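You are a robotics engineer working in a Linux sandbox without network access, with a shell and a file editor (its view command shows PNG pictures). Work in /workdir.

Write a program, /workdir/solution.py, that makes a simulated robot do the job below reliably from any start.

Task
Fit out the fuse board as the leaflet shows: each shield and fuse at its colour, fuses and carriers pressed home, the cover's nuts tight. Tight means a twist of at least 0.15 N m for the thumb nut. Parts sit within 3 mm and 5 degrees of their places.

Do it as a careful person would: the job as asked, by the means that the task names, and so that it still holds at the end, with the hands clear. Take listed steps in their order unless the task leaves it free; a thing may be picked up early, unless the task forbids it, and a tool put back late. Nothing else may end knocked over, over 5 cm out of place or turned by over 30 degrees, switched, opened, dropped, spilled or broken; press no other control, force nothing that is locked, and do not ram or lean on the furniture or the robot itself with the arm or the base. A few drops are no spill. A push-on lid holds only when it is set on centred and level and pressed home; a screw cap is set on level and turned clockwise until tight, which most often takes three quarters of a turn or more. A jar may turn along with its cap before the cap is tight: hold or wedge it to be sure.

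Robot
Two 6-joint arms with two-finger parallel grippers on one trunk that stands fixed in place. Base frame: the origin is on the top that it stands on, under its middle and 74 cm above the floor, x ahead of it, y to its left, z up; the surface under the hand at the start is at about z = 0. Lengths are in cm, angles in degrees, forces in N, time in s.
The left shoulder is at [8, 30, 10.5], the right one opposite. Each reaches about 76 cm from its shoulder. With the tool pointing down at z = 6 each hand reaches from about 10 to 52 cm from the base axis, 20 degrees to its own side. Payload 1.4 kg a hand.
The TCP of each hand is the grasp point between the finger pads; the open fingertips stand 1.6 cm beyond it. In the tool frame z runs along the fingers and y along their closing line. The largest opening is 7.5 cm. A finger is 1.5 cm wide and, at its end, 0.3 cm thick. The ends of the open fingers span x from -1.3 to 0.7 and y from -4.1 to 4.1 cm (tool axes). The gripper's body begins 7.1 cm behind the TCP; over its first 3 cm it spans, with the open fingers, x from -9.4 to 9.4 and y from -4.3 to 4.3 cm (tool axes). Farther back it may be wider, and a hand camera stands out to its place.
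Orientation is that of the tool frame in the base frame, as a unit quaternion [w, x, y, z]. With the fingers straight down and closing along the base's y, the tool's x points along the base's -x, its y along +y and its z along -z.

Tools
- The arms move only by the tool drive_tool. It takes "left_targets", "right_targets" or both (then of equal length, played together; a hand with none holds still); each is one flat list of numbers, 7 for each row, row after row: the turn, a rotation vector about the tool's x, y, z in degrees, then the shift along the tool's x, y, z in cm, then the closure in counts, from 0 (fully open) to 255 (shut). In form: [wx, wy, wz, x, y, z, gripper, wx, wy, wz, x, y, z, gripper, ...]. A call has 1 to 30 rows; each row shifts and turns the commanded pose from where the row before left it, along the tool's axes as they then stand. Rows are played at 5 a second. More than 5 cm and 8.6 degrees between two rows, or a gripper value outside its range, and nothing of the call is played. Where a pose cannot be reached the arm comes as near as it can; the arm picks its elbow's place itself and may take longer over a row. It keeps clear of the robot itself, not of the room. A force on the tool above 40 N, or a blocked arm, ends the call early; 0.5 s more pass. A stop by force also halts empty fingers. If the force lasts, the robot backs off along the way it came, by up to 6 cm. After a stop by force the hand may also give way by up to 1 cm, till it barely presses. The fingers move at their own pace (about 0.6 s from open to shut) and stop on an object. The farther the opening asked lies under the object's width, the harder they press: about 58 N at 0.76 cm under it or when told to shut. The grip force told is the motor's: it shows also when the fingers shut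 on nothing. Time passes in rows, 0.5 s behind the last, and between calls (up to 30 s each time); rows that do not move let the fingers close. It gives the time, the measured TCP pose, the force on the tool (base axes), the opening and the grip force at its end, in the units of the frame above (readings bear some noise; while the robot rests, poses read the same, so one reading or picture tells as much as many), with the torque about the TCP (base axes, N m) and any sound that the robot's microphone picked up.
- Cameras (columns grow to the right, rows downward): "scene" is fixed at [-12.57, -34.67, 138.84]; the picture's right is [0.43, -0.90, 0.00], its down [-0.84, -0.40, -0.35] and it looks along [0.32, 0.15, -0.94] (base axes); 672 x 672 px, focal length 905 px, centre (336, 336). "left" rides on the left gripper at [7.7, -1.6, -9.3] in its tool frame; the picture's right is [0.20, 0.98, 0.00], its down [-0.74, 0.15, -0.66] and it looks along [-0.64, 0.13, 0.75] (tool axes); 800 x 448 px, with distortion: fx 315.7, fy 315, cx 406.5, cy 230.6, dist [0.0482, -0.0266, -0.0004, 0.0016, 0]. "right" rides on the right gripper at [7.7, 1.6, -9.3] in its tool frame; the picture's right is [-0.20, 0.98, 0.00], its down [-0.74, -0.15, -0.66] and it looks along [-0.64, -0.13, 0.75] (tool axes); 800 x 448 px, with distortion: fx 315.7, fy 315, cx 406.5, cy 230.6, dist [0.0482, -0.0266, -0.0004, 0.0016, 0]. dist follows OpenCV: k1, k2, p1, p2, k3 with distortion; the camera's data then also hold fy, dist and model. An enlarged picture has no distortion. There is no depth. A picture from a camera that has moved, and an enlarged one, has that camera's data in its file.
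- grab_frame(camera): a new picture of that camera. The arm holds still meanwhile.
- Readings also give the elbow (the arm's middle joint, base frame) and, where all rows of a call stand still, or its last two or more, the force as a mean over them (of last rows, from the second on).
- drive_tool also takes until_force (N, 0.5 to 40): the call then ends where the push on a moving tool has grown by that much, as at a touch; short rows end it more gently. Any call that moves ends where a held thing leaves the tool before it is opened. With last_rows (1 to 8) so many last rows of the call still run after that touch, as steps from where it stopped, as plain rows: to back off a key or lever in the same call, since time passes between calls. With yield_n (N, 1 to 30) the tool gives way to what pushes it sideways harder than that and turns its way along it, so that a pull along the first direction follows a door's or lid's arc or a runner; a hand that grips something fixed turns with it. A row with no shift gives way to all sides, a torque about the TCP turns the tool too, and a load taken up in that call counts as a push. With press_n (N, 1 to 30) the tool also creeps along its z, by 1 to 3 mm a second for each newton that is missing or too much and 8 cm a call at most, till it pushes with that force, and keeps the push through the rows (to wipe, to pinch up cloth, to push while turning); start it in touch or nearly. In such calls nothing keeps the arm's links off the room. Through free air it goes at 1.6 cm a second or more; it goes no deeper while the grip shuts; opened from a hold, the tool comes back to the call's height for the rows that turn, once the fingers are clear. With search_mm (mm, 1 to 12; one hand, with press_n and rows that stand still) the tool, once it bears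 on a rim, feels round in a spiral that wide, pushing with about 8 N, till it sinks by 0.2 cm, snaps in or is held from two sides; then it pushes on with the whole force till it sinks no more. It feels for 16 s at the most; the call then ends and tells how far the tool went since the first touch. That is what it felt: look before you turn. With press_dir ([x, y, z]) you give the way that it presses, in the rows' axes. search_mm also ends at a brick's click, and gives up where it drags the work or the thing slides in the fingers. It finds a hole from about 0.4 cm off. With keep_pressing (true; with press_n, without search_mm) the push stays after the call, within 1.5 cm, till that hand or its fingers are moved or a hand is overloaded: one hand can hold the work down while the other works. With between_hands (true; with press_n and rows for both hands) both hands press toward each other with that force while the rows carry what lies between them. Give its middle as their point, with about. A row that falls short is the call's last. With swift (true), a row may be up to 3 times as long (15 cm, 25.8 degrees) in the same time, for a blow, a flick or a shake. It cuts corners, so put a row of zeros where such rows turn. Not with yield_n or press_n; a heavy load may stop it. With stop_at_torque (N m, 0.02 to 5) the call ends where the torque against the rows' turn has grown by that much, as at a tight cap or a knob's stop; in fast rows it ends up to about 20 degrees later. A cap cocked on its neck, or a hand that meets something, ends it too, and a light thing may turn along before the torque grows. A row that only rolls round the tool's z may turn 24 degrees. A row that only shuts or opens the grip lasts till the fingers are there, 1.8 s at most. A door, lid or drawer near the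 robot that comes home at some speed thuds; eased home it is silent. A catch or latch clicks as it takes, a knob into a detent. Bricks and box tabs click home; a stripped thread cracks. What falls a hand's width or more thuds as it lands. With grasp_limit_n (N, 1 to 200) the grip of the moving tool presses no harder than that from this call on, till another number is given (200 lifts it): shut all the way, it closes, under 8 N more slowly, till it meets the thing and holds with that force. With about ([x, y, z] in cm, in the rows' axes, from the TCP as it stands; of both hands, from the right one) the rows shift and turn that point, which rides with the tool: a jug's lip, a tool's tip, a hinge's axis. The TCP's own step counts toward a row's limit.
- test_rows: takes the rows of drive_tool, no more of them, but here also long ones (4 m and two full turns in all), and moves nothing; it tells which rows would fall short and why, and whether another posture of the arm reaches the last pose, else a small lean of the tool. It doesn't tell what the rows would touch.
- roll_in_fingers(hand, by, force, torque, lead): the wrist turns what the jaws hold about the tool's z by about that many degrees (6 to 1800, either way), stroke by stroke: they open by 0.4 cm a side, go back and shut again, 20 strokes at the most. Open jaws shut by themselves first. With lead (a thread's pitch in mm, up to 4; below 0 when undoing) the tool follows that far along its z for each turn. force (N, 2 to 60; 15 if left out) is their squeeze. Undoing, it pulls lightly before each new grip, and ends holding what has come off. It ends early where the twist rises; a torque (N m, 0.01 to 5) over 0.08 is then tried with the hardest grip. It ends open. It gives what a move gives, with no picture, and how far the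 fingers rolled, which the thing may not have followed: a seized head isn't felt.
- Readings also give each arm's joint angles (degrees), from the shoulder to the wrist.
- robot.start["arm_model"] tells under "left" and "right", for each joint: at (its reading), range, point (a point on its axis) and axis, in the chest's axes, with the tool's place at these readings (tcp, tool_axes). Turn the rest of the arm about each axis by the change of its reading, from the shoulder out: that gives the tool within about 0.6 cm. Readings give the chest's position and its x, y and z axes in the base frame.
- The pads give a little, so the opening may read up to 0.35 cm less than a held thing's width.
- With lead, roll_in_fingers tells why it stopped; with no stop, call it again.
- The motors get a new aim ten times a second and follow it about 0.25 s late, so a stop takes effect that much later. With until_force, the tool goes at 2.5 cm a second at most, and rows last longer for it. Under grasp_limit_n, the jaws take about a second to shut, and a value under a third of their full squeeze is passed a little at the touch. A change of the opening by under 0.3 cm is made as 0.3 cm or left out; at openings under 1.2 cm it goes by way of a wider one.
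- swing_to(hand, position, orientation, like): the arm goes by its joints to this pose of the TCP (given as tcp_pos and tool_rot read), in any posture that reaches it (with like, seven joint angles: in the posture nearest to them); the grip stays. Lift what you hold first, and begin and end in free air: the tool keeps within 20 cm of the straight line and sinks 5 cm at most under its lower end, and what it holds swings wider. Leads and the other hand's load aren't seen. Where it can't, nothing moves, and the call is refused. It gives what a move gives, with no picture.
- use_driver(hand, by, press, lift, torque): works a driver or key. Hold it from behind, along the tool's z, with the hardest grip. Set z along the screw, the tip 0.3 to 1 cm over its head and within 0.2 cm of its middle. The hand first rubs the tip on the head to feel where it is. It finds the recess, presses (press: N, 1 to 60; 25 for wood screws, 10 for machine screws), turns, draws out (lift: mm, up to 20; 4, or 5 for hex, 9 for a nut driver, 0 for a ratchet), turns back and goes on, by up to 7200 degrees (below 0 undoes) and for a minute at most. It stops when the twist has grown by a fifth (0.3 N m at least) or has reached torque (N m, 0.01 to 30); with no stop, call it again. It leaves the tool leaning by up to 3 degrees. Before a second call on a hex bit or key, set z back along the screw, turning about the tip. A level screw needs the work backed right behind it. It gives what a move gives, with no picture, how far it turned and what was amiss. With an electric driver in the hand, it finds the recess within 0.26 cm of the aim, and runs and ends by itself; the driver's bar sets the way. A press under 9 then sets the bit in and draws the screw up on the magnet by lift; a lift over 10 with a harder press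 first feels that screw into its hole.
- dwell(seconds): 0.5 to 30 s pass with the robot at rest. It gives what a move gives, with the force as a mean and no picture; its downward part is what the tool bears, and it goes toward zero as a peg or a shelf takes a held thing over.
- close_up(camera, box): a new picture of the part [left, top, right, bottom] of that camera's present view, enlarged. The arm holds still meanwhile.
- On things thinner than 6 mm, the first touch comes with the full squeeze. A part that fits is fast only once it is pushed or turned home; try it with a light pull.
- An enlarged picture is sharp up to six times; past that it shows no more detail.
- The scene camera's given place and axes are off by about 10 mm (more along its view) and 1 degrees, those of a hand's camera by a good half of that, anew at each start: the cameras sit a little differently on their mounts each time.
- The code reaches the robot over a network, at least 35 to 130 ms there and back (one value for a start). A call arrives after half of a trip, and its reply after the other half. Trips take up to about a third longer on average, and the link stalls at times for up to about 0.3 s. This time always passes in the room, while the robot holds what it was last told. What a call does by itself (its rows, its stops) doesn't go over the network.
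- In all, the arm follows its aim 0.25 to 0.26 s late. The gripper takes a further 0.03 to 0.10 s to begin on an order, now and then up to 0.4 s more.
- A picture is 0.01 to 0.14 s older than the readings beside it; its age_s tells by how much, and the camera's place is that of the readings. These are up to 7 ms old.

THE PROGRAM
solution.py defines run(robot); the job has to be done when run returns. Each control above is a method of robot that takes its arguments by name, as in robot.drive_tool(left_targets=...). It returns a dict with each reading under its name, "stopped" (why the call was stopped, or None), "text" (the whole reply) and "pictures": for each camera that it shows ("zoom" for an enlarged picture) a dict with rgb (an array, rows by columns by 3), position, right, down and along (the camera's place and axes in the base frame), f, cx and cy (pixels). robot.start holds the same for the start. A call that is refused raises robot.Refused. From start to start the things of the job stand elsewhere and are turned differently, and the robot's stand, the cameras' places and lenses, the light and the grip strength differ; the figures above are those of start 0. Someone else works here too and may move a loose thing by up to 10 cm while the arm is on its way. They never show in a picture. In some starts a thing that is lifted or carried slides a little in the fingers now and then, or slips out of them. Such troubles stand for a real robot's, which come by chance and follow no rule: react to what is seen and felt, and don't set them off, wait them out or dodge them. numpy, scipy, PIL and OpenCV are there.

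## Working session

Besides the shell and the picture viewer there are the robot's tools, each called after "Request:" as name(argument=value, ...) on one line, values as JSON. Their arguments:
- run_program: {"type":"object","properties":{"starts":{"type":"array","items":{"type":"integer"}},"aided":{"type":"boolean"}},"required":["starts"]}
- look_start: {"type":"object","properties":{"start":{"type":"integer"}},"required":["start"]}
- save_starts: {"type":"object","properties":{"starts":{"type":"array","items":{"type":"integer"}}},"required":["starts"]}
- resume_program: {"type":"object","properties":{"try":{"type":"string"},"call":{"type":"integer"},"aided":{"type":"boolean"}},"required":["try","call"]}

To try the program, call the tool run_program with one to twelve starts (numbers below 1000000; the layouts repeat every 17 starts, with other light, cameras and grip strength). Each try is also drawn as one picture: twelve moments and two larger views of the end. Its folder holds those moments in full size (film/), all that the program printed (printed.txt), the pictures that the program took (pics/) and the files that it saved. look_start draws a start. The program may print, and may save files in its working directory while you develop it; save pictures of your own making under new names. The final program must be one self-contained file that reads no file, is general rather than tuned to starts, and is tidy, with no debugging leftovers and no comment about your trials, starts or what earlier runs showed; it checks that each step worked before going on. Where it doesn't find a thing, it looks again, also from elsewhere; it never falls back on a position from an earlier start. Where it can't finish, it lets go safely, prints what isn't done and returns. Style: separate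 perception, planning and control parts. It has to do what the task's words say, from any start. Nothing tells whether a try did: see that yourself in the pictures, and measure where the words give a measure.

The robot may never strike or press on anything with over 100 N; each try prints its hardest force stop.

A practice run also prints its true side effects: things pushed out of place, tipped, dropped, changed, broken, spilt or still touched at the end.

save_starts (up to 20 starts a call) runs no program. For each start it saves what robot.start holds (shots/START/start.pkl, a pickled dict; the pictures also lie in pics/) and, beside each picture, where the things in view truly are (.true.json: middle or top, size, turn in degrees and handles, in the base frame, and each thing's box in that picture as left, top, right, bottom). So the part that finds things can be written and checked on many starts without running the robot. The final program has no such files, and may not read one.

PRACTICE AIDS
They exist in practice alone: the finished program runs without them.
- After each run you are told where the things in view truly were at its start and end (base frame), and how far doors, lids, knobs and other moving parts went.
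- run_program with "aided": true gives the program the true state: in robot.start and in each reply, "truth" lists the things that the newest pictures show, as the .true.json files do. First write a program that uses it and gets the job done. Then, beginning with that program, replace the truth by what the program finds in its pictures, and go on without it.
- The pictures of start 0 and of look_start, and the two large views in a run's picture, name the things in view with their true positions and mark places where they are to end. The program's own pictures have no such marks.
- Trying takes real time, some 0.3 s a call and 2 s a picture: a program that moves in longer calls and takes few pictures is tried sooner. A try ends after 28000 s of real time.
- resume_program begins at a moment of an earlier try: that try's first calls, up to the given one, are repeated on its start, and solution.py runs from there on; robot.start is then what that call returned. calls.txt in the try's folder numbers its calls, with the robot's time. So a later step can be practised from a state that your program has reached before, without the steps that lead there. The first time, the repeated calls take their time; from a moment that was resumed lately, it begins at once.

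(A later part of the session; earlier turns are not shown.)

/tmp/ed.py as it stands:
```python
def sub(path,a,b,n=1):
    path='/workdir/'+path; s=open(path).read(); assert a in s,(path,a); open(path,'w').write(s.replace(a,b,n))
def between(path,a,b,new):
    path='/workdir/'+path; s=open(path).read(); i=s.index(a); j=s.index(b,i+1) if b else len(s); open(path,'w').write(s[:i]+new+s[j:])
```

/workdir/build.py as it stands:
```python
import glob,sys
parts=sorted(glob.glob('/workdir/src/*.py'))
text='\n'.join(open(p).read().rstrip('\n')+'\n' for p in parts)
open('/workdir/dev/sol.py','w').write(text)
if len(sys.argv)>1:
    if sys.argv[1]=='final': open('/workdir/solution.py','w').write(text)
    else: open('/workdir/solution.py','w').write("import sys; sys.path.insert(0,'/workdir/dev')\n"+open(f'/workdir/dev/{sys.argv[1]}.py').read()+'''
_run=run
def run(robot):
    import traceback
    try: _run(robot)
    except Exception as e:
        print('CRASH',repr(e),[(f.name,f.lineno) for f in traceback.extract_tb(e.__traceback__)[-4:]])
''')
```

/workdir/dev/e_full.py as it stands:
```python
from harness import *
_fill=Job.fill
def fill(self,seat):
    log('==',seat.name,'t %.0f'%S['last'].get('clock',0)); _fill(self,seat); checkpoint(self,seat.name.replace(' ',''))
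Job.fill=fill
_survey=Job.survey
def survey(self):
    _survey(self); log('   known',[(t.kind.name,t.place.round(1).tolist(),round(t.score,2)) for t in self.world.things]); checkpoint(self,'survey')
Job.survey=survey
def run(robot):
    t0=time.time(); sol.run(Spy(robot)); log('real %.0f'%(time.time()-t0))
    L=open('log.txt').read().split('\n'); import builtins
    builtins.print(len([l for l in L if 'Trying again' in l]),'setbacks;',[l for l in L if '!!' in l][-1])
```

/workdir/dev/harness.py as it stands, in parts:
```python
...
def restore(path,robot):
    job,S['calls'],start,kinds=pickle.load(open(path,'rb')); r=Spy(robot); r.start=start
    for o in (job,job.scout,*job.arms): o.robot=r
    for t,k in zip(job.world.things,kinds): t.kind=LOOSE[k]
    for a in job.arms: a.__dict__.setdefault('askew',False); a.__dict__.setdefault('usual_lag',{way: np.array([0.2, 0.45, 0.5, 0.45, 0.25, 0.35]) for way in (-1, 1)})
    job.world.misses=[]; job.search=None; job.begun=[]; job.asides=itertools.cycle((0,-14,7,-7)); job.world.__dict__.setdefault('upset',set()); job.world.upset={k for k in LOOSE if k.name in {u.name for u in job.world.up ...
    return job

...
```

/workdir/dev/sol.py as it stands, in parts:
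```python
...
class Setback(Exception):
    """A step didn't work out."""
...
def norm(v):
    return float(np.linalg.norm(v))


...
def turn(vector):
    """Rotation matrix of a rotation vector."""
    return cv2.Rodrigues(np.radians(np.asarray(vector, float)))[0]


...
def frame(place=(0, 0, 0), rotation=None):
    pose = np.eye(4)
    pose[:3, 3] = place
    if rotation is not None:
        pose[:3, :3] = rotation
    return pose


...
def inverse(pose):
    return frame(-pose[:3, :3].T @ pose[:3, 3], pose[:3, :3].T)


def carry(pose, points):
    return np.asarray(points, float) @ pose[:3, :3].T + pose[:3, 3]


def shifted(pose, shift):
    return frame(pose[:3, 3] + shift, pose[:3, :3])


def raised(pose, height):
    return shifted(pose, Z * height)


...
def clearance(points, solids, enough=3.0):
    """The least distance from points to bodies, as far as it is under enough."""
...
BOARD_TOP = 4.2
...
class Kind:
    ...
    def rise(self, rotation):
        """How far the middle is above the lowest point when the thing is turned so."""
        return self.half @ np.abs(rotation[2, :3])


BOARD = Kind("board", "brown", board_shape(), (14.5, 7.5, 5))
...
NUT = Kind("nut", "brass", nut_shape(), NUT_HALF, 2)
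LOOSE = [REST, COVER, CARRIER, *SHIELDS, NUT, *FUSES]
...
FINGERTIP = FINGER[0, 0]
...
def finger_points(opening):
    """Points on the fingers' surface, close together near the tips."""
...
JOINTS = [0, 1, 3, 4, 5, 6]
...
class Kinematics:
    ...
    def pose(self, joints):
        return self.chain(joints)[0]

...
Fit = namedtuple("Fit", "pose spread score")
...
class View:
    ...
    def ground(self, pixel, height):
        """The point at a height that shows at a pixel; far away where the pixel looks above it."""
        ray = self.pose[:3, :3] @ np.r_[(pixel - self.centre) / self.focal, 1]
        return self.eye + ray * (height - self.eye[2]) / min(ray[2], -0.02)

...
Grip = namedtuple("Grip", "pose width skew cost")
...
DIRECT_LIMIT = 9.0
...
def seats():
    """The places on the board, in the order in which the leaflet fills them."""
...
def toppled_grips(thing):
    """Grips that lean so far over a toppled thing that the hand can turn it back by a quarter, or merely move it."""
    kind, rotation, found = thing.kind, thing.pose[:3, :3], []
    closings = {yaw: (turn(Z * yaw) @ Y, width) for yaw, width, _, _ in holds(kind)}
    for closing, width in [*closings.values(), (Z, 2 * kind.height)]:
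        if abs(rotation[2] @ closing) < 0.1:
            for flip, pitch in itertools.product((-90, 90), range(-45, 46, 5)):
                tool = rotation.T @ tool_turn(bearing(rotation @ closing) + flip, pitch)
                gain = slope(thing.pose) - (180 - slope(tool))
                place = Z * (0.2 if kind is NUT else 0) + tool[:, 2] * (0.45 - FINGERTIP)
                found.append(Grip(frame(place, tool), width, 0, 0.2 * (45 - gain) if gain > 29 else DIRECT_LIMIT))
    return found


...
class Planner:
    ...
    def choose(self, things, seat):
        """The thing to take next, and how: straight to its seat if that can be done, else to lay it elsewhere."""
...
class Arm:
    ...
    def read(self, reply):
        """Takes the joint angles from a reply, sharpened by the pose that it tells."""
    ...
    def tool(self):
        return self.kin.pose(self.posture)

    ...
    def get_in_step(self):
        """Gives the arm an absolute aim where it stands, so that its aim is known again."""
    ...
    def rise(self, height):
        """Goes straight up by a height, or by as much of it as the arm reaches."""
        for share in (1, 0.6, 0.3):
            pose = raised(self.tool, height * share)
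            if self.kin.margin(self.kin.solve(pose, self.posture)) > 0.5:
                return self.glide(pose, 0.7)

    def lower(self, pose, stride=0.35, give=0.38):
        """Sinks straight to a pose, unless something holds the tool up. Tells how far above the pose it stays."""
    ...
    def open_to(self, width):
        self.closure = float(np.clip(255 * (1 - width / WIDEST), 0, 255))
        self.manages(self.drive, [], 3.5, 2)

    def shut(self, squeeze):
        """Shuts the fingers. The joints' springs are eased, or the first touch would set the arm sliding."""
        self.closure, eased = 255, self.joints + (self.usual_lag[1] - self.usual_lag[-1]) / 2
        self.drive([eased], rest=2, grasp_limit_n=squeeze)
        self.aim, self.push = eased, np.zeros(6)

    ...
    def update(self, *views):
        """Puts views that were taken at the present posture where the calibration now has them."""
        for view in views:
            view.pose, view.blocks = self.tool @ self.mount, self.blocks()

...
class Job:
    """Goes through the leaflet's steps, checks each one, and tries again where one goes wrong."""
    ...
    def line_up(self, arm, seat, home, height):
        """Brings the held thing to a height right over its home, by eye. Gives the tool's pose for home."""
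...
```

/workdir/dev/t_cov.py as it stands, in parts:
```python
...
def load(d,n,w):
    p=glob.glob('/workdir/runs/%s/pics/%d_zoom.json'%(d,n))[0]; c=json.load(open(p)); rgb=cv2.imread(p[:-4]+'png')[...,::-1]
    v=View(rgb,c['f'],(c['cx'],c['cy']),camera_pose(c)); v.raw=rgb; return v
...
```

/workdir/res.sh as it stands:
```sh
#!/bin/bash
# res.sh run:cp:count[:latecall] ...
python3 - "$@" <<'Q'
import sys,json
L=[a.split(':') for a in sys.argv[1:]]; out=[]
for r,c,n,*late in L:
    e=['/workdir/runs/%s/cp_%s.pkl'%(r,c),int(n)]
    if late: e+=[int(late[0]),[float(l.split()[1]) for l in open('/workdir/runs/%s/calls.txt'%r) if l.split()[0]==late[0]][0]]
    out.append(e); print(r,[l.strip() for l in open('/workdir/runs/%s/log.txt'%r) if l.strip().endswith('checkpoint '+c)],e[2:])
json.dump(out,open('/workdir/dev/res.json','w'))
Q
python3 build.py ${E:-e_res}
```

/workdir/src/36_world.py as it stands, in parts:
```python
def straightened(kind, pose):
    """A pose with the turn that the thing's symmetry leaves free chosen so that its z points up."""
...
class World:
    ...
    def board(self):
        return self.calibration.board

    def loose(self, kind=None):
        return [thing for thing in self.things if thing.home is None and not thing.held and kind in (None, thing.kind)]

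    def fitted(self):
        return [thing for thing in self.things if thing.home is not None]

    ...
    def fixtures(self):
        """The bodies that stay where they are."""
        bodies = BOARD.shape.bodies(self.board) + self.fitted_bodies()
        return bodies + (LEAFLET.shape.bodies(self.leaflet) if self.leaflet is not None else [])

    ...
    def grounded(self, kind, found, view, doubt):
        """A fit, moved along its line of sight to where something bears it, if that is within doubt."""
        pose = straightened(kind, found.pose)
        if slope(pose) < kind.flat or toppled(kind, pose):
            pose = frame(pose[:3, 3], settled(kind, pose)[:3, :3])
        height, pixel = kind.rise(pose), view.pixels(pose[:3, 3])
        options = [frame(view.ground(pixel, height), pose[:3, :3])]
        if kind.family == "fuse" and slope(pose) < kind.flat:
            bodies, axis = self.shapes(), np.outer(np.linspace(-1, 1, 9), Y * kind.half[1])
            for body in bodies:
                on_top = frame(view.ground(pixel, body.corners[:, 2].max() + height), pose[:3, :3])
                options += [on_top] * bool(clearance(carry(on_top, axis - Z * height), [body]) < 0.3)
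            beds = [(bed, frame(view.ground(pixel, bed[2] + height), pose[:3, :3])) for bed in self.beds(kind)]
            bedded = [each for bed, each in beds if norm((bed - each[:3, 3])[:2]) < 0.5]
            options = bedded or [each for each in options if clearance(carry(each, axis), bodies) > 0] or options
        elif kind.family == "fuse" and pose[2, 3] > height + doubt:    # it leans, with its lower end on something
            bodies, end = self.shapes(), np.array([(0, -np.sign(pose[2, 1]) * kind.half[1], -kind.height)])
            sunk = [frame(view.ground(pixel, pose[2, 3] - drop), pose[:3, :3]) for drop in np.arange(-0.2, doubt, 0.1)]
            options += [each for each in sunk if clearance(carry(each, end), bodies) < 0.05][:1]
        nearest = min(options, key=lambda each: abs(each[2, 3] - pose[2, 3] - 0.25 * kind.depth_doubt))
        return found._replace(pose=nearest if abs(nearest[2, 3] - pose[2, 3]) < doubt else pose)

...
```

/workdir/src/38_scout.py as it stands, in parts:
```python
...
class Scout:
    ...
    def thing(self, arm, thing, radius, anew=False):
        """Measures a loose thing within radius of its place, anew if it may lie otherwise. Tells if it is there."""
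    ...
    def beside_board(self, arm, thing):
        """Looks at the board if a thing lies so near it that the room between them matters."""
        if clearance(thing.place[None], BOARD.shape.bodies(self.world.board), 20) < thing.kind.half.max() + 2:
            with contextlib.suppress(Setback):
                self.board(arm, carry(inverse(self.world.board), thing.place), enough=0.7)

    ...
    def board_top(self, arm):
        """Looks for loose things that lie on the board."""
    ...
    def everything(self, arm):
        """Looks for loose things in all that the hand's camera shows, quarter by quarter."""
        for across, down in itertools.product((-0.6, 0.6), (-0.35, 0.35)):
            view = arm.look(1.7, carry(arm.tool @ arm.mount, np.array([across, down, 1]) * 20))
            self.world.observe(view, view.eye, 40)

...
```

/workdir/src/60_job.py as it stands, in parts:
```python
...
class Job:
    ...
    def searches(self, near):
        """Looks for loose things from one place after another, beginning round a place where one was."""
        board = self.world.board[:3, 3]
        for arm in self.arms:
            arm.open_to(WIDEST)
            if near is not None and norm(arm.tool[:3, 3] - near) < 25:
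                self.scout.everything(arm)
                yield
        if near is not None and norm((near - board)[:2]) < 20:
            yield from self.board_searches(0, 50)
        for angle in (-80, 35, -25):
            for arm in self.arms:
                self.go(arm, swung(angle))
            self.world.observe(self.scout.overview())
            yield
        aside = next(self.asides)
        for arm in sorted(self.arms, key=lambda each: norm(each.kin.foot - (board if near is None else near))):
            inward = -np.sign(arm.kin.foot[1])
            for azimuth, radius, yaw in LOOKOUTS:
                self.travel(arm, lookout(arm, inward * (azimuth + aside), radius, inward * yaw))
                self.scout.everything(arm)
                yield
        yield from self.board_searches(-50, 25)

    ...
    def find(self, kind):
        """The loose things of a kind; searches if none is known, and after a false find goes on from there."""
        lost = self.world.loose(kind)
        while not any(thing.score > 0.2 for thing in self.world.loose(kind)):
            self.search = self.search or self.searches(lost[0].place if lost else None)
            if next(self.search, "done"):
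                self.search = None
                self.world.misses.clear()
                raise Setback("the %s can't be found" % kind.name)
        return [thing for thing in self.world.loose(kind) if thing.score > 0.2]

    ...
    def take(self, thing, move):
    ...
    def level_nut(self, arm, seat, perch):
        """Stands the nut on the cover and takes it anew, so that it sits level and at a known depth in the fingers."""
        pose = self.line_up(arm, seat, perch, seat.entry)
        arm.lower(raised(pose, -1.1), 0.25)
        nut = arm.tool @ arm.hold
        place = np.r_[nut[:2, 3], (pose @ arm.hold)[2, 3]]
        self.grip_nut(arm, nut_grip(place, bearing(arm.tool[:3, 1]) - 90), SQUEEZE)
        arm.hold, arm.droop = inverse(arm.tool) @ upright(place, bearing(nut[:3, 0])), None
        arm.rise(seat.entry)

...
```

View /workdir/v/a.png

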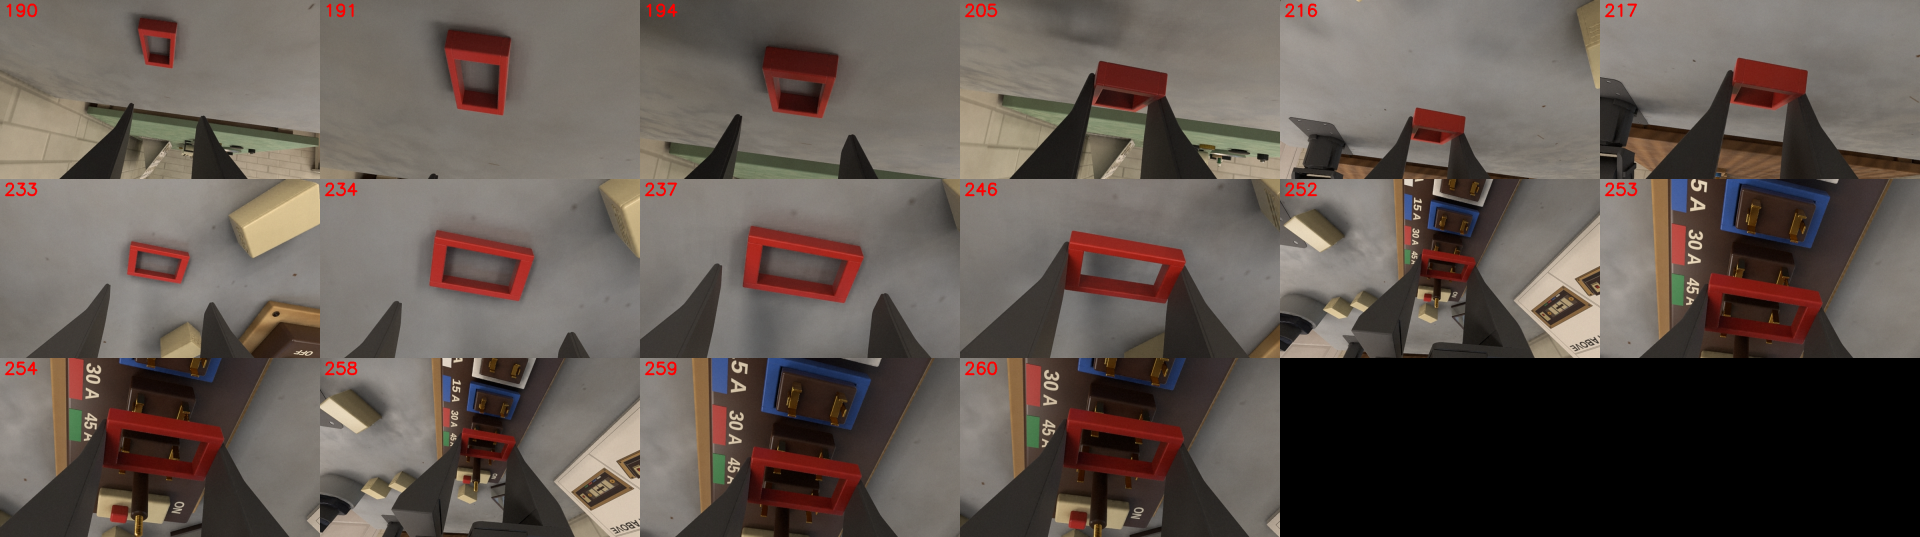

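```bash
cd /workdir && python3 - <<'E'
L=[l.split() for l in open('runs/081_start185/calls.txt')]
import itertools
out=[]
for k,g in itertools.groupby(L,key=lambda l:l[3]):
    g=list(g)
    if 286<int(g[0][0])<850 or int(g[0][0])<176: out.append('%s%s%s'%(k[0],g[0][0] if k[0]=='s' else '','x%d'%len(g) if len(g)>1 else ''))
print(' '.join(out))
E
grep -B6 -A3 "out of reach" runs/07[0-9]*/log.txt | cut -c1-170 | tail -42; cat dev/ed.py; cat lint.py | head -20
```

```text
s1 dx2 c d c d c s9 dx2 c d c d c g cx9 dx2 g cx9 dx5 c d c d c dx2 c d c d c d s57 dx2 cx2 d c dx7 c s72 dx3 cx3 dx3 cx3 dx19 cx3 s107 dx4 cx2 dx2 c dx2 c dx7 c s128 dx2 cx3 dx3 cx3 dx20 cx3 s163 dx2 cx2 dx2 c dx9 dx3 cx2 d c dx7 c s302 dx4 cx3 dx2 cx3 dx14 cx3 s332 dx5 cx2 d c dx9 c s352 dx5 cx3 dx3 cx3 dx12 cx3 dx11 cx3 d cx3 dx11 cx3 d cx3 dx10 cx3 dx13 cx3 dx10 cx3 s460 dx5 cx2 d c dx12 c s483 dx5 cx3 dx3 cx3 dx13 cx3 dx11 cx3 dx11 cx3 s542 dx4 cx2 dx2 c dx10 c s563 dx4 cx3 d cx3 dx10 cx3 dx10 s598 d cx3 dx13 cx3 s619 dx5 cx2 d c dx11 c s641 dx5 cx3 dx3 cx3 dx9 cx3 dx11 cx3 dx11 cx3 s696 dx2 s699 dx3 cx2 d c dx7 c s715 dx4 cx3 d cx3 dx29 cx3 s759 dx2 tx2 s764 dx3 cx2 t d c dx6 c s780 dx3 cx3 dx3 cx3 dx30 cx3 s826 dx2 t s830 dx3 cx2 t d c dx4 c s844 dx6
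runs/070_start128/log.txt-[1694]    shut  z 11.15 F [ 0.46 -0.58  0.03] w 2.17
runs/070_start128/log.txt-[1701]    shut  z 11.07 F [-0.52  0.57 -0.1 ] w 2.17
runs/070_start128/log.txt-[1702]    strokes [0.07, 0.03, 0.03, 0.01, 0.03, 0.1, 0.03, 0.06, 0.0, 0.0, 0.04, 0.07, 0.03, 0.04, 0.08, 0.06, 0.01, -0.01, 0.03, 0.06, 0.04, 0
runs/070_start128/log.txt-[1707]    shut  z 11.14 F [0.73 0.25 0.06] w 2.1
runs/070_start128/log.txt-[1712]    tighten 0.18 -> ['|', '|', 0.18, 0.29, 0.29, 0.33, 0.49] True
runs/070_start128/log.txt:[1713] !! Trying again: the left arm stopped: out of reach
runs/070_start128/log.txt-[1715]    choose nut [33.45  2.36 10.48] left cost 4.0 open 3.7 skew 0 lean 0 direct
runs/070_start128/log.txt-[1721]    board l 0.87 [33.12 10.43  0.06] slope 0.2 yaw -89.3 off [ 0.05 -0.06  0.06 -0.04  0.19 -0.  ] B [ 33.24  10.53 -89.27]
runs/070_start128/log.txt-[1722]    observe 0.0s 
--
runs/070_start130/log.txt-[780]    board l 0.92 [30.91 30.44 -0.14] slope 0.2 yaw -89.5 off [-0.09  0.01 -0.11 -0.16  0.05 -0.03] B [ 30.92  30.29 -89.55]
runs/070_start130/log.txt-[781]    held l 0.90 [30.85 31.99 10.07] slope 0.2 yaw 90.3 grip [  -0.03   -0.01    1.75   -0.61    2.25 -179.88] w 4.59
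runs/070_start130/log.txt-[796]    lower 0.76 z 9.10 F [ 0.6 -0.1  5.1] w 4.59
runs/070_start130/log.txt-[797]    press  z 7.90 F [ 0.48  0.4  21.64] w 4.59
runs/070_start130/log.txt-[798]    press  z 7.79 F [-0.82  1.21 24.27] w 4.59
runs/070_start130/log.txt-[799]    press  z 8.45 F [-0.95  0.53  5.88] w 4.59
runs/070_start130/log.txt:[800] !! Trying again: the left arm stopped: out of reach
runs/070_start130/log.txt-[802]    held l 0.66 [30.77 31.6   8.38] slope 46.1 yaw 91.0 grip [ -0.09  -0.04   1.69   2.75  -4.3  178.65] w 5.99
runs/070_start130/log.txt-[807]    board l 0.93 [30.94 30.37 -0.08] slope 0.2 yaw -89.6 off [-0.05  0.03 -0.06 -0.16 -0.05 -0.04] B [ 30.92  30.29 -89.55]
runs/070_start130/log.txt-[808]    held l 0.53 [30.91 32.58 10.96] slope 0.7 yaw 90.3 grip [ -0.09  -0.04   1.69   2.75  -4.3  178.65] w 5.99
--
runs/070_start130/log.txt-[825]    held l 0.54 [30.89 32.42  9.94] slope 16.4 yaw 90.5 grip [ -0.73  -0.12   1.3    0.32  -4.34 178.55] w 5.99
runs/070_start130/log.txt-[841]    lower 0.18 z 8.15 F [-0.4  1.1  1.5] w 5.99
runs/070_start130/log.txt-[842]    press  z 6.49 F [ 0.49  1.09 16.72] w 5.99
runs/070_start130/log.txt-[843]    press  z 6.11 F [-0.53  0.6  22.62] w 5.97
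runs/070_start130/log.txt-[844]    press  z 5.96 F [-1.27  0.13 23.83] w 5.97
runs/070_start130/log.txt-[845]    press  z 6.61 F [-0.65  0.16  5.13] w 5.99
runs/070_start130/log.txt:[846] !! Trying again: the left arm stopped: out of reach
runs/070_start130/log.txt-[848]    held l 0.51 [30.14 29.63  4.94] slope 36.0 yaw 90.6 grip [ -0.73  -0.12   1.3    0.32  -4.34 178.55] w 7.40
runs/070_start130/log.txt-[854]    observe 0.0s 
runs/070_start130/log.txt-[855]    held l 0.00 [11.96 58.13  8.34] slope 1.9 yaw 1.4 grip [ -0.73  -0.12   1.3    0.32  -4.34 178.55] w 7.40
--
runs/071_start136/log.txt-[1757]    thing l 0.89 [12.5  23.69  0.71] slope 1.2 yaw 13.0 nut -> [12.47 23.69  0.7 ] 0 13 0.89
runs/071_start136/log.txt-[1763] !! FAULT ['shut', 'g', 'shut_at', 'take', 'fetch', 'fill']
runs/071_start136/log.txt-[1763] !! Trying again: fault
runs/071_start136/log.txt-[1770]    choose nut [12.47 23.69  0.7 ] left cost 1.3 open 3.7 skew 0 lean 30 relay
runs/071_start136/log.txt-[1774]    observe 0.3s 
runs/071_start136/log.txt-[1775]    thing l 0.94 [12.37 23.94  0.56] slope 1.2 yaw 13.8 nut -> [12.36 23.93  0.7 ] 0 13 0.94
runs/071_start136/log.txt:[1777] !! Trying again: the left arm stopped: out of reach
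runs/071_start136/log.txt-[1798] !! Trying again: no hand can take the nut
runs/071_start136/log.txt-[1808]    observe 0.6s nut [12.3, 23.8, 0.7] 0.92
runs/071_start136/log.txt-[1811]    choose nut [12.35 23.77  0.7 ] left cost 1.3 open 3.7 skew 0 lean 30 relay
def sub(path,a,b,n=1):
    path='/workdir/'+path; s=open(path).read(); assert a in s,(path,a); open(path,'w').write(s.replace(a,b,n))
def between(path,a,b,new):
    path='/workdir/'+path; s=open(path).read(); i=s.index(a); j=s.index(b,i+1) if b else len(s); open(path,'w').write(s[:i]+new+s[j:])
import ast,builtins,sys
src=open('/workdir/dev/sol.py').read(); t=ast.parse(src)
top=set(dir(builtins))
def names(n):
    out=set()
    for x in ast.walk(n):
        if isinstance(x,ast.Name) and isinstance(x.ctx,ast.Store): out.add(x.id)
        elif isinstance(x,ast.arg): out.add(x.arg)
        elif isinstance(x,(ast.FunctionDef,ast.ClassDef)): out.add(x.name)
        elif isinstance(x,ast.ExceptHandler) and x.name: out.add(x.name)
        elif isinstance(x,ast.alias): out.add((x.asname or x.name).split('.')[0])
    return out
defs=set()
for n in t.body:
    if isinstance(n,(ast.FunctionDef,ast.ClassDef)): defs.add(n.name)
    else: defs|=names(n)
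top|=defs
fns=[f for n in t.body for f in ([n] if isinstance(n,ast.FunctionDef) else [m for m in n.body if isinstance(m,ast.FunctionDef)] if isinstance(n,ast.ClassDef) else [])]
for f in fns:
    loc=names(f); loads={x.id for x in ast.walk(f) if isinstance(x,ast.Name) and isinstance(x.ctx,ast.Load)}
```

```bash
cd /workdir && python3 - <<'E'
import sys; sys.path.insert(0,'dev')
from ed import *
sub('src/36_world.py','''    def fitted(self):
''','''    def over_board(self, place):
        x, y, z = carry(inverse(self.board), place)
        return -11 < x < 16 and abs(y) < 6.5 and z > BOARD_TOP

    def next_up(self, kind):
        """The loose things of a kind that may be taken next. One that was last seen over the board goes first."""
        return [thing for thing in self.loose(kind) if self.over_board(thing.place)] or self.loose(kind)

    def fitted(self):
''')
sub('src/36_world.py','''        nearest = min(options, key=lambda each: abs(each[2, 3]''','''        elif kind is NUT:
            bodies = self.fixtures()
            for body in bodies:
                place = view.ground(pixel, body.corners[:, 2].max() + height)
                if clearance(place[None] - Z * height, [body]) < 0.1 and clearance(place[None], bodies) > 0.3:
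                    options.append(frame(place, pose[:3, :3]))
        nearest = min(options, key=lambda each: abs(each[2, 3]''')
sub('src/38_scout.py','''        if clearance(thing.place[None], BOARD.shape.bodies(self.world.board), 20) < thing.kind.half.max() + 2:
''','''        room = clearance(thing.place[None], BOARD.shape.bodies(self.world.board), 20)
        if room < thing.kind.half.max() + 2 or self.world.over_board(thing.place):
''')
sub('src/60_job.py','''            if near is not None and norm(arm.tool[:3, 3] - near) < 25:
                self.scout.everything(arm)
''','''            if near is not None and norm(arm.tool[:3, 3] - near) < 25:
                if self.world.over_board(near):
                    self.scout.board_top(arm)
                    yield
                self.scout.everything(arm)
''')
sub('src/60_job.py','''        """The loose things of a kind; searches if none is known, and after a false find goes on from there."""
        lost = self.world.loose(kind)
        while not any(thing.score > 0.2 for thing in self.world.loose(kind)):''','''        """The things of a kind to choose from; searches if none is known, and after a false find goes on from there."""
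        lost = self.world.next_up(kind)
        while not any(thing.score > 0.2 for thing in self.world.next_up(kind)):''')
sub('src/60_job.py','''        return [thing for thing in self.world.loose(kind) if thing.score > 0.2]''','''        return [thing for thing in self.world.next_up(kind) if thing.score > 0.2]''')
sub('src/60_job.py','''        arm.lower(raised(pose, -1.1), 0.25)
''','''        if arm.lower(raised(pose, -1.1), 0.25) > 1.7:
            for other in self.world.loose(NUT):
                other.take(Fit(pose @ arm.hold, None, 0))
            raise Setback("something lies on the cover")
''')
E
python3 build.py && python3 lint.py && python3 dev/t_cov.py | grep -v "\[\]"
cat > dev/t_cov2.py <<'E'
from t_cov import *
import harness_free
E
cat > dev/t_cov2.py <<'E'
from t_cov import *
import time
for run in ('078_start158','078_start160','078_start164','079_start168','079_start169','079_start170','079_start172'):
    job,calls,start,kinds=pickle.load(open('/workdir/runs/%s/cp_cover.pkl'%run,'rb'))
    for t,k in zip(job.world.things,kinds): t.kind=LOOSE[k]
    w=job.world
    for a in job.arms: a.may_go=lambda p: True
    nut=w.loose(NUT)[0]; out=[]
    for x,y,fall in [(-5.3,0,0),(5.3,0,0),(-5,2,0),(4,-2.2,0),(-7.3,1.5,0),(0,2,0),(-5.3,0,90),(5.3,1,180),(0,4.8,-1),(0,-4.8,-1),(-9.9,-4.5,-1)]:
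        R=turn(Z*40)@turn(Y*max(fall,0)); top=9.15 if fall>=0 else 4.2
        nut.pose=straightened(NUT,w.board@frame((x,y,top+NUT.rise(R)),R)); nut.score=.9; job.planner.avoided=[]
        try:
            t,m=job.planner.choose([nut],seats()[-2 if x<=0 else -1]); out.append('%s%.1f%s'%(m.arm.side[0],m.cost,'D' if m.goal is not None else 'r'))
        except Setback as e: out.append('NO')
    print(run,w.board[:2,3],out)
E
cd dev && time python3 t_cov2.py
```

```text
[1487, 1488, 1489] board 0.87 [17.8  28.16 24.85]
   1488 8.8 [(array([33.89, 34.88,  9.85]), 0, np.float64(0.95))]
[1502, 1503, 1504] board 0.88 [22.48 22.43 24.89]
   1503 4.2 [(array([25.23, 36.84,  5.6 ]), 90, np.float64(0.41))]
   1503 8.8 [(array([33.85, 34.22, 10.2 ]), 90, np.float64(0.42))]
[1768, 1769, 1770] board 0.88 [17.82 28.17 24.98]
   1769 8.8 [(array([33.94, 34.18,  9.85]), 180, np.float64(0.53))]
   1770 6.6 [(array([25.25, 26.6 ,  7.54]), 90, np.float64(0.4))]
[1773, 1774, 1775] board 0.88 [22.4  22.33 25.  ]
   1774 6.6 [(array([36.16, 41.99,  7.67]), 90, np.float64(0.64))]
   1774 8.8 [(array([34.21, 39.02, 10.2 ]), 90, np.float64(0.71)), (array([33.99, 33.62, 10.2 ]), 90, np.float64(0.45))]
[1315, 1316, 1317] board 0.88 [28.28 44.96 22.08]
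   1316 8.8 [(array([32.55, 35.69,  9.85]), 0, np.float64(0.93))]
[1320, 1321, 1322] board 0.74 [31.18 45.84 25.2 ]
   1321 8.8 [(array([32.56, 35.67,  9.85]), 0, np.float64(0.92))]
078_start158 [ 33.17 -29.59] ['r5.0D', 'r5.0D', 'r5.0D', 'r5.0D', 'r5.0D', 'r5.2D', 'r10.5r', 'NO', 'r4.2r', 'r5.3r', 'r3.5D']
078_start160 [ 31.78 -29.6 ] ['r5.0D', 'r5.0D', 'r5.0D', 'r5.0D', 'r5.0D', 'r5.1D', 'r10.5r', 'NO', 'r4.1r', 'r5.3r', 'r3.5D']
078_start164 [30.87 30.31] ['l5.0D', 'l5.0D', 'l5.0D', 'l5.0D', 'l5.0D', 'l5.1D', 'l10.5r', 'NO', 'l4.0r', 'l5.3r', 'l3.5D']
079_start168 [31.96 30.11] ['l5.0D', 'l5.0D', 'l5.0D', 'l5.0D', 'l5.0D', 'l5.1D', 'l10.5r', 'NO', 'l4.1r', 'l5.3r', 'l3.5D']
079_start169 [ 30.87 -30.46] ['r5.0D', 'r5.0D', 'r5.0D', 'r5.0D', 'r5.0D', 'r5.1D', 'r10.5r', 'NO', 'r4.0r', 'r5.3r', 'r3.5D']
079_start170 [ 32.48 -11.02] ['r6.4D', 'r5.0D', 'r6.6D', 'r5.1D', 'r6.7D', 'r6.8D', 'r9.2r', 'NO', 'r4.5r', 'l4.4r', 'r4.6D']
079_start172 [31.71  0.36] ['l5.5D', 'r5.6D', 'l5.7D', 'r6.3D', 'l6.2D', 'l5.3r', 'r8.7r', 'NO', 'NO', 'l4.2r', 'r3.6r']/workdir/dev/t_cov2.py:4: DeprecationWarning: Pickle, copy, and deepcopy support will be removed from itertools in Python 3.14.
  job,calls,start,kinds=pickle.load(open('/workdir/runs/%s/cp_cover.pkl'%run,'rb'))

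real	1m53.661s
user	1m53.767s
sys	0m0.058s
```

```bash
cd /workdir && python3 - <<'E'
import sys; sys.path.insert(0,'dev')
from ed import *
sub('src/40_planning.py','''                place = Z * (0.2 if kind is NUT else 0) + tool[:, 2] * (0.45 - FINGERTIP)
                found.append(Grip(frame(place, tool), width, 0, 0.2 * (45 - gain) if gain > 29 else DIRECT_LIMIT))
''','''                pose = frame(Z * (0.2 if kind is NUT else 0) + tool[:, 2] * (0.45 - FINGERTIP), tool)
                if thing.place[2] > kind.rise(rotation) + 0.5:    # the fingertips keep off what it lies on
                    room = kind.rise(rotation) + (carry(pose, finger_points(2.0)) @ rotation[2]).min()
                    pose = shifted(pose, rotation[2] * max(0, 0.2 - room))
                found.append(Grip(pose, width, 0, 0.2 * (45 - gain) if gain > 29 else DIRECT_LIMIT))
''')
E
cat > dev/hook.py <<'E'
import sol
sol.ATTEMPTS=24
def _install():
    import sol, json
    by=round(job.world.board[1,3]/10)
    plan=json.load(open('/workdir/dev/faults.json'))
    plan=list(plan.get(str(by),plan['*']))
    _lv=sol.Job.level_nut
    def drop(arm):
        arm.open_to(4.0); arm.shut(40); arm.in_step=False
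        raise sol.Setback('FAULT')
    def lv(self,arm,seat,perch,plan=plan,_lv=_lv,drop=drop):
        mode=plan.pop(0) if plan else '-'
        log('!! mode',mode)
        if mode=='A':
            _rise=arm.rise
            def rise(h):
                del arm.rise
                arm.open_to(3.4); _rise(h); arm.shut(40); arm.in_step=False
                raise sol.Setback('FAULT')
            arm.rise=rise
        if mode=='B':
            self.line_up(arm,seat,perch,seat.entry); arm.open_to(4.0); arm.rise(2); arm.shut(40); raise sol.Setback('FAULT')
        _lv(self,arm,seat,perch)
        if mode=='C':
            p=perch.copy(); p[0,3]=p[0,3]/0.64*0.9
            self.line_up(arm,seat,p,2.2); arm.open_to(4.0); arm.rise(2); arm.shut(40); raise sol.Setback('FAULT')
    sol.Job.level_nut=lv
globals().update(job=job)
_install()
E
echo '{"3":"AB-C","-1":"BA-C","*":"AC-B"}' > dev/faults.json
python3 build.py && python3 lint.py; cd dev; sed -i "s/for run in .*/for run in ('078_start158','079_start170','079_start172'):/; s/for x,y,fall in .*/for x,y,fall in [(-5.3,0,90),(5.3,1,180),(-5,-1,180)]:/" t_cov2.py; python3 t_cov2.py 2>/dev/null; cd ..; ./res.sh 079_start168:cover:2 079_start170:cover:2 079_start169:cover:2; for r in 168 169 170; do wc -l runs/079_start$r/calls.txt; grep -c . runs/079_start$r/log.txt; tail -3 runs/079_start$r/log.txt | cut -c1-80; done
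```

```text
078_start158 [ 33.17 -29.59] ['r10.5r', 'r6.9r', 'l6.9r']
079_start170 [ 32.48 -11.02] ['r9.2r', 'r6.9r', 'l6.9r']
079_start172 [31.71  0.36] ['r8.7r', 'r6.9r', 'r6.9r']
079_start168 ['[1197] checkpoint cover'] []
079_start170 ['[1120] checkpoint cover'] []
079_start169 ['[1182] checkpoint cover'] []
1561 runs/079_start168/calls.txt
491
[1558] checkpoint rightnut
[1561] !! The fuse board is fitted out.
[1561] real 1749
1631 runs/079_start169/calls.txt
474
[1629] checkpoint rightnut
[1631] !! The fuse board is fitted out.
[1631] real 1877
1556 runs/079_start170/calls.txt
460
[1554] checkpoint rightnut
[1556] !! The fuse board is fitted out.
[1556] real 1760
```

Request:
resume_program(try="079_start168", call=1197, aided=true)

```text
start 168: the program ran to its end; ended at 1270 s after 0 calls; force stops 0; side effects: none; picture: runs/082_start168/film.png
truly, at the start (base frame, cm): white fuse shield middle [44.7, 56.2, 0.5], turned -86.0 degrees; blue fuse shield middle [48.4, 41.3, 0.5], turned -132.0 degrees; red fuse shield middle [49.8, 74.4, 0.5], turned -4.0 degrees; green fuse shield middle [36.2, 59.1, 0.5], turned -58.0 degrees; fuse cover middle [47.4, 1.8, 2.6], turned 128.0 degrees; white cartridge fuse middle [34.6, 57.0, 1.3], turned -137.0 degrees; blue cartridge fuse middle [37.9, 47.4, 0.5], turned 126.0 degrees; red cartridge fuse middle [20.7, 64.8, 0.6], turned -124.0 degrees; green cartridge fuse middle [25.3, 53.1, 0.8], turned -166.0 degrees; fuse carrier middle [14.0, 25.0, 1.6], turned 38.0 degrees; fuse carrier middle [17.1, 7.2, 1.6], turned -135.0 degrees; fuse carrier middle [32.8, 4.9, 1.6], turned -126.0 degrees; fuse carrier middle [10.1, 3.3, 1.6], turned 28.0 degrees; thumb nut middle [37.8, 67.4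, 0.7], turned -38.0 degrees; thumb nut middle [12.6, 59.8, 0.7], turned -70.0 degrees; fuse rest middle [21.0, 53.9, 1.2], turned -71.0 degrees
truly, at the end (base frame, cm): white fuse shield middle [32.6, 35.1, 4.7], turned -90.0 degrees; blue fuse shield middle [32.6, 31.7, 4.7], turned 90.0 degrees; red fuse shield middle [32.6, 28.3, 4.7], turned 90.0 degrees; green fuse shield middle [32.5, 24.9, 4.7], turned 90.0 degrees; fuse cover middle [32.6, 30.0, 8.3], turned 90.0 degrees; white cartridge fuse middle [32.5, 35.1, 6.5], turned 90.0 degrees; blue cartridge fuse middle [32.5, 31.7, 6.7], turned -90.0 degrees; red cartridge fuse middle [32.5, 28.3, 6.8], turned 90.0 degrees; green cartridge fuse middle [32.4, 24.9, 7.0], turned 90.0 degrees; fuse carrier middle [32.5, 24.9, 6.8], turned -90.0 degrees; fuse carrier middle [32.5, 35.1, 6.8], turned -89.0 degrees; fuse carrier middle [32.5, 31.7, 6.8], turned 90.0 degrees; fuse carrier middle [32.5, 28.3, 6.8], turned -90.0 degrees; thumb nut middle [37.8, 67.4, 0.7], turned -38.0 degrees; thumb nut middle [12.6, 59.8, 0.7], turned -70.0 degrees; fuse rest middle [20.9, 53.9, 1.2], turned -72.0 degrees
CRASH Exception('no checkpoint') [('run', 32), ('run', 20), ('resume', 11)]
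```

Request:
resume_program(try="079_start170", call=1120, aided=true)

```text
start 170: the program ran to its end; ended at 1295 s after 0 calls; force stops 0; side effects: none; picture: runs/083_start170/film.png
truly, at the start (base frame, cm): white fuse shield middle [58.0, 8.9, 0.5], turned -147.0 degrees; blue fuse shield middle [41.4, 16.0, 0.5], turned 178.0 degrees; red fuse shield middle [39.6, 28.8, 0.5], turned -10.0 degrees; green fuse shield middle [46.2, 7.9, 0.5], turned -134.0 degrees; fuse cover middle [37.6, -43.1, 2.6], turned -67.0 degrees; white cartridge fuse middle [36.3, 10.3, 0.3], turned -61.0 degrees; blue cartridge fuse middle [23.4, 13.6, 0.5], turned 46.0 degrees; red cartridge fuse middle [13.7, 6.6, 1.9], turned -72.0 degrees; green cartridge fuse middle [15.9, -0.3, 2.1], turned -72.0 degrees; fuse carrier middle [16.3, -21.5, 1.6], turned -162.0 degrees; fuse carrier middle [22.5, -35.8, 1.6], turned -54.0 degrees; fuse carrier middle [21.8, -42.5, 1.6], turned 97.0 degrees; fuse carrier middle [20.1, -49.6, 1.6], turned -111.0 degrees; thumb nut middle [18.5, 25.1, 0.7], turned 136.0 degrees; thumb nut middle [11.6, 23.8, 0.7], turned -113.0 degrees; fuse board leaflet middle [61.1, -21.4, 13.3], turned -80.0 degrees
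truly, at the end (base frame, cm): white fuse shield middle [32.4, -5.0, 4.7], turned -90.0 degrees; blue fuse shield middle [32.6, -8.3, 4.7], turned 90.0 degrees; red fuse shield middle [32.5, -11.7, 4.7], turned -90.0 degrees; green fuse shield middle [32.5, -15.1, 4.7], turned -90.0 degrees; fuse cover middle [32.6, -10.1, 8.3], turned -90.0 degrees; fuse carrier middle [32.5, -15.1, 6.8], turned 90.0 degrees; fuse carrier middle [32.5, -11.7, 6.8], turned 90.0 degrees; fuse carrier middle [32.5, -8.3, 6.8], turned -90.0 degrees; fuse carrier middle [32.5, -4.9, 6.8], turned 90.0 degrees; thumb nut middle [18.5, 25.1, 0.7], turned 136.0 degrees; thumb nut middle [11.6, 23.8, 0.7], turned -113.0 degrees; fuse rest middle [15.3, 1.6, 1.2], turned -72.0 degrees; fuse board leaflet middle [61.1, -21.4, 13.3], turned -80.0 degrees
CRASH Exception('no checkpoint') [('run', 32), ('run', 20), ('resume', 11)]
```

```bash
cd /workdir && for d in $(ls -d runs/08[2-9]*); do echo $d; grep "!!\|choose\|== \|>> seated\|observe.*nut\|thing " $d/log.txt | cut -c1-150 | head -70; done
```

```text
runs/082_start168
runs/083_start170
```

```bash
cd /workdir && cat dev/res.json; echo; head -c 600 solution.py; echo; ls runs/082_start168 runs/083_start170; sed -n 1195,1199p runs/079_start168/calls.txt; sed -n 1118,1122p runs/079_start170/calls.txt; tail -3 runs/082_start168/calls.txt; grep -B3 -A3 "checkpoint cover" runs/079_start168/log.txt | cut -c1-140; python3 - <<'E' 2>/dev/null
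import sys,pickle; sys.path.insert(0,'dev')
from sol import *
for r in ('079_start168','079_start170'):
    job,calls,start,kinds=pickle.load(open('runs/%s/cp_cover.pkl'%r,'rb'))
    print(calls,[a.joints.round(1) for a in job.arms])
E
```

```text
[["/workdir/runs/079_start168/cp_cover.pkl", 2], ["/workdir/runs/079_start170/cp_cover.pkl", 2], ["/workdir/runs/079_start169/cp_cover.pkl", 2]]
import sys; sys.path.insert(0,'/workdir/dev')
from e_full import *
import e_full
import json
def resume(robot):
    todo=json.load(open('/workdir/dev/res.json'))
    for path,count,*late in todo:
        job,calls,start,kinds=pickle.load(open(path,'rb'))
        if late and norm(np.array(start['pictures']['scene']['position'])-robot.start['pictures']['scene']['position'] if 'scene' in robot.start['pictures'] else 0)<1e-3 and abs(robot.start['clock']-late[1])<1.5: break
        if not late and all(norm(np.array(robot.start[a.side+'_joint angles'])[JOINTS]-a.joints)<0.5 for a in job.arms): break
runs/082_start168:
calls.txt
film
film.png
log.txt
pics
printed.txt
solution.py

runs/083_start170:
calls.txt
film
film.png
log.txt
pics
printed.txt
solution.py
1195 1269.0 s close_up
1196 1269.1 s close_up
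1197 1269.7 s close_up
1198 1271.5 s swing_to
1199 1274.9 s drive_tool
1118 1294.4 s close_up
1119 1294.5 s close_up
1120 1294.7 s close_up
1121 1295.7 s swing_to
1122 1300.5 s drive_tool
1195 1269.0 s close_up
1196 1269.1 s close_up
1197 1269.7 s close_up
[1196]    board l 0.74 [31.79 30.1  -0.01] slope 0.5 yaw -89.8 off [ 0.02 -0.13  0.01 -0.37  0.29  0.3 ] B [ 31.96  30.11 -90.06]
[1197]    seated l 0.81 [31.89 30.1   8.27] slope 0.4 yaw 89.9 
[1197] >> seated cover [ 0.03 -0.   -0.03  0.12 -0.1  -0.14] [([32.6, 30.0, 8.3], 90.0, 0, [5.7, 10.9])]
[1197] checkpoint cover
[1197] == left nut t 0
[1197]    choose nut [11.98 60.19  0.7 ] left cost 0.3 open 3.7 skew 0 lean 0 direct
[1201]    observe 0.2s 
1197 [array([ -0.6, -22. , 115.8,  53.4,  89.1,  -1.8]), array([-80.7,  -2.1,  97.4,  78.8,  89.2,   2.2])]
1120 [array([-82.3,  -2.7,  98.5,  81.5,  90.2,  -1.2]), array([ 38.8,   7.7,  85.7,  71.1, 101.3,  37. ])]
```

```bash
cd /workdir && python3 - <<'E'
import sys; sys.path.insert(0,'dev')
from ed import *
between('dev/e_res.py','    for path,count,*late in todo:','    todo=[s for s in seats()','''    def off(path):
        job=pickle.load(open(path,'rb'))[0]
        return [norm(np.array(robot.start[a.side+'_joint angles'])[JOINTS]-a.joints) for a in job.arms]
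    path,count,*late=min(todo,key=lambda e:sum(off(e[0]))); import builtins; builtins.print(path[-28:],np.round(off(path),2))
    job=restore(path,robot)
    for a in job.arms: a.read(robot.start); a.get_in_step()
''')
E
python3 build.py e_res; cat dev/e_res.py | sed -n 1,22p
```

```text
from e_full import *
import e_full
import json
def resume(robot):
    todo=json.load(open('/workdir/dev/res.json'))
    def off(path):
        job=pickle.load(open(path,'rb'))[0]
        return [norm(np.array(robot.start[a.side+'_joint angles'])[JOINTS]-a.joints) for a in job.arms]
    path,count,*late=min(todo,key=lambda e:sum(off(e[0]))); import builtins; builtins.print(path[-28:],np.round(off(path),2))
    job=restore(path,robot)
    for a in job.arms: a.read(robot.start); a.get_in_step()
    todo=[s for s in seats() if s.name not in job.world.filled][:count]
    if late:
        S['calls']=late[0]
        for a in job.arms: a.read(robot.start); a.aim=a.joints; a.push=np.zeros(6); a.closure=255*(1-a.opening/7.5); a.get_in_step()
    return job,todo
def run(robot):
    if robot.start['clock']<1: return e_full.run(robot)
    job,todo=resume(robot)
    if os.path.exists('/workdir/dev/hook.py'): exec(open('/workdir/dev/hook.py').read())
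    try:
        for seat in todo: job.fill(seat)
```

Request:
resume_program(try="079_start170", call=1120, aided=true)

```text
start 170: the program ran to its end; ended at 2478 s after 827 calls; force stops 0; side effects: none; picture: runs/084_start170/film.png
truly, at the start (base frame, cm): white fuse shield middle [58.0, 8.9, 0.5], turned -147.0 degrees; blue fuse shield middle [41.4, 16.0, 0.5], turned 178.0 degrees; red fuse shield middle [39.6, 28.8, 0.5], turned -10.0 degrees; green fuse shield middle [46.2, 7.9, 0.5], turned -134.0 degrees; fuse cover middle [37.6, -43.1, 2.6], turned -67.0 degrees; white cartridge fuse middle [36.3, 10.3, 0.3], turned -61.0 degrees; blue cartridge fuse middle [23.4, 13.6, 0.5], turned 46.0 degrees; red cartridge fuse middle [13.7, 6.6, 1.9], turned -72.0 degrees; green cartridge fuse middle [15.9, -0.3, 2.1], turned -72.0 degrees; fuse carrier middle [16.3, -21.5, 1.6], turned -162.0 degrees; fuse carrier middle [22.5, -35.8, 1.6], turned -54.0 degrees; fuse carrier middle [21.8, -42.5, 1.6], turned 97.0 degrees; fuse carrier middle [20.1, -49.6, 1.6], turned -111.0 degrees; thumb nut middle [18.5, 25.1, 0.7], turned 136.0 degrees; thumb nut middle [11.6, 23.8, 0.7], turned -113.0 degrees; fuse board leaflet middle [61.1, -21.4, 13.3], turned -80.0 degrees
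truly, at the end (base frame, cm): white fuse shield middle [32.4, -5.0, 4.7], turned -90.0 degrees; blue fuse shield middle [32.6, -8.3, 4.7], turned 90.0 degrees; green fuse shield middle [32.5, -15.1, 4.7], turned -90.0 degrees; fuse cover middle [32.6, -10.1, 8.3], turned -90.0 degrees; fuse carrier middle [32.5, -15.1, 6.8], turned 90.0 degrees; fuse carrier middle [32.5, -11.7, 6.8], turned 90.0 degrees; fuse carrier middle [32.5, -8.3, 6.8], turned -90.0 degrees; fuse carrier middle [32.5, -4.9, 6.8], turned 90.0 degrees; thumb nut middle [32.5, -1.7, 9.8], turned 152.0 degrees; thumb nut middle [32.5, -18.3, 9.8], turned -62.0 degrees
ns/079_start170/cp_cover.pkl [0.87 0.03]
['[1254] !! mode A', '[1285] !! Trying again: FAULT', "[1305] !! Trying again: the left nut isn't in its seat", '[1344] !! mode -', '[1574] !! mode C', '[1628] !! Trying again: FAULT', "[1652] !! Trying again: the right nut isn't in its seat", '[1778] !! mode -']
```

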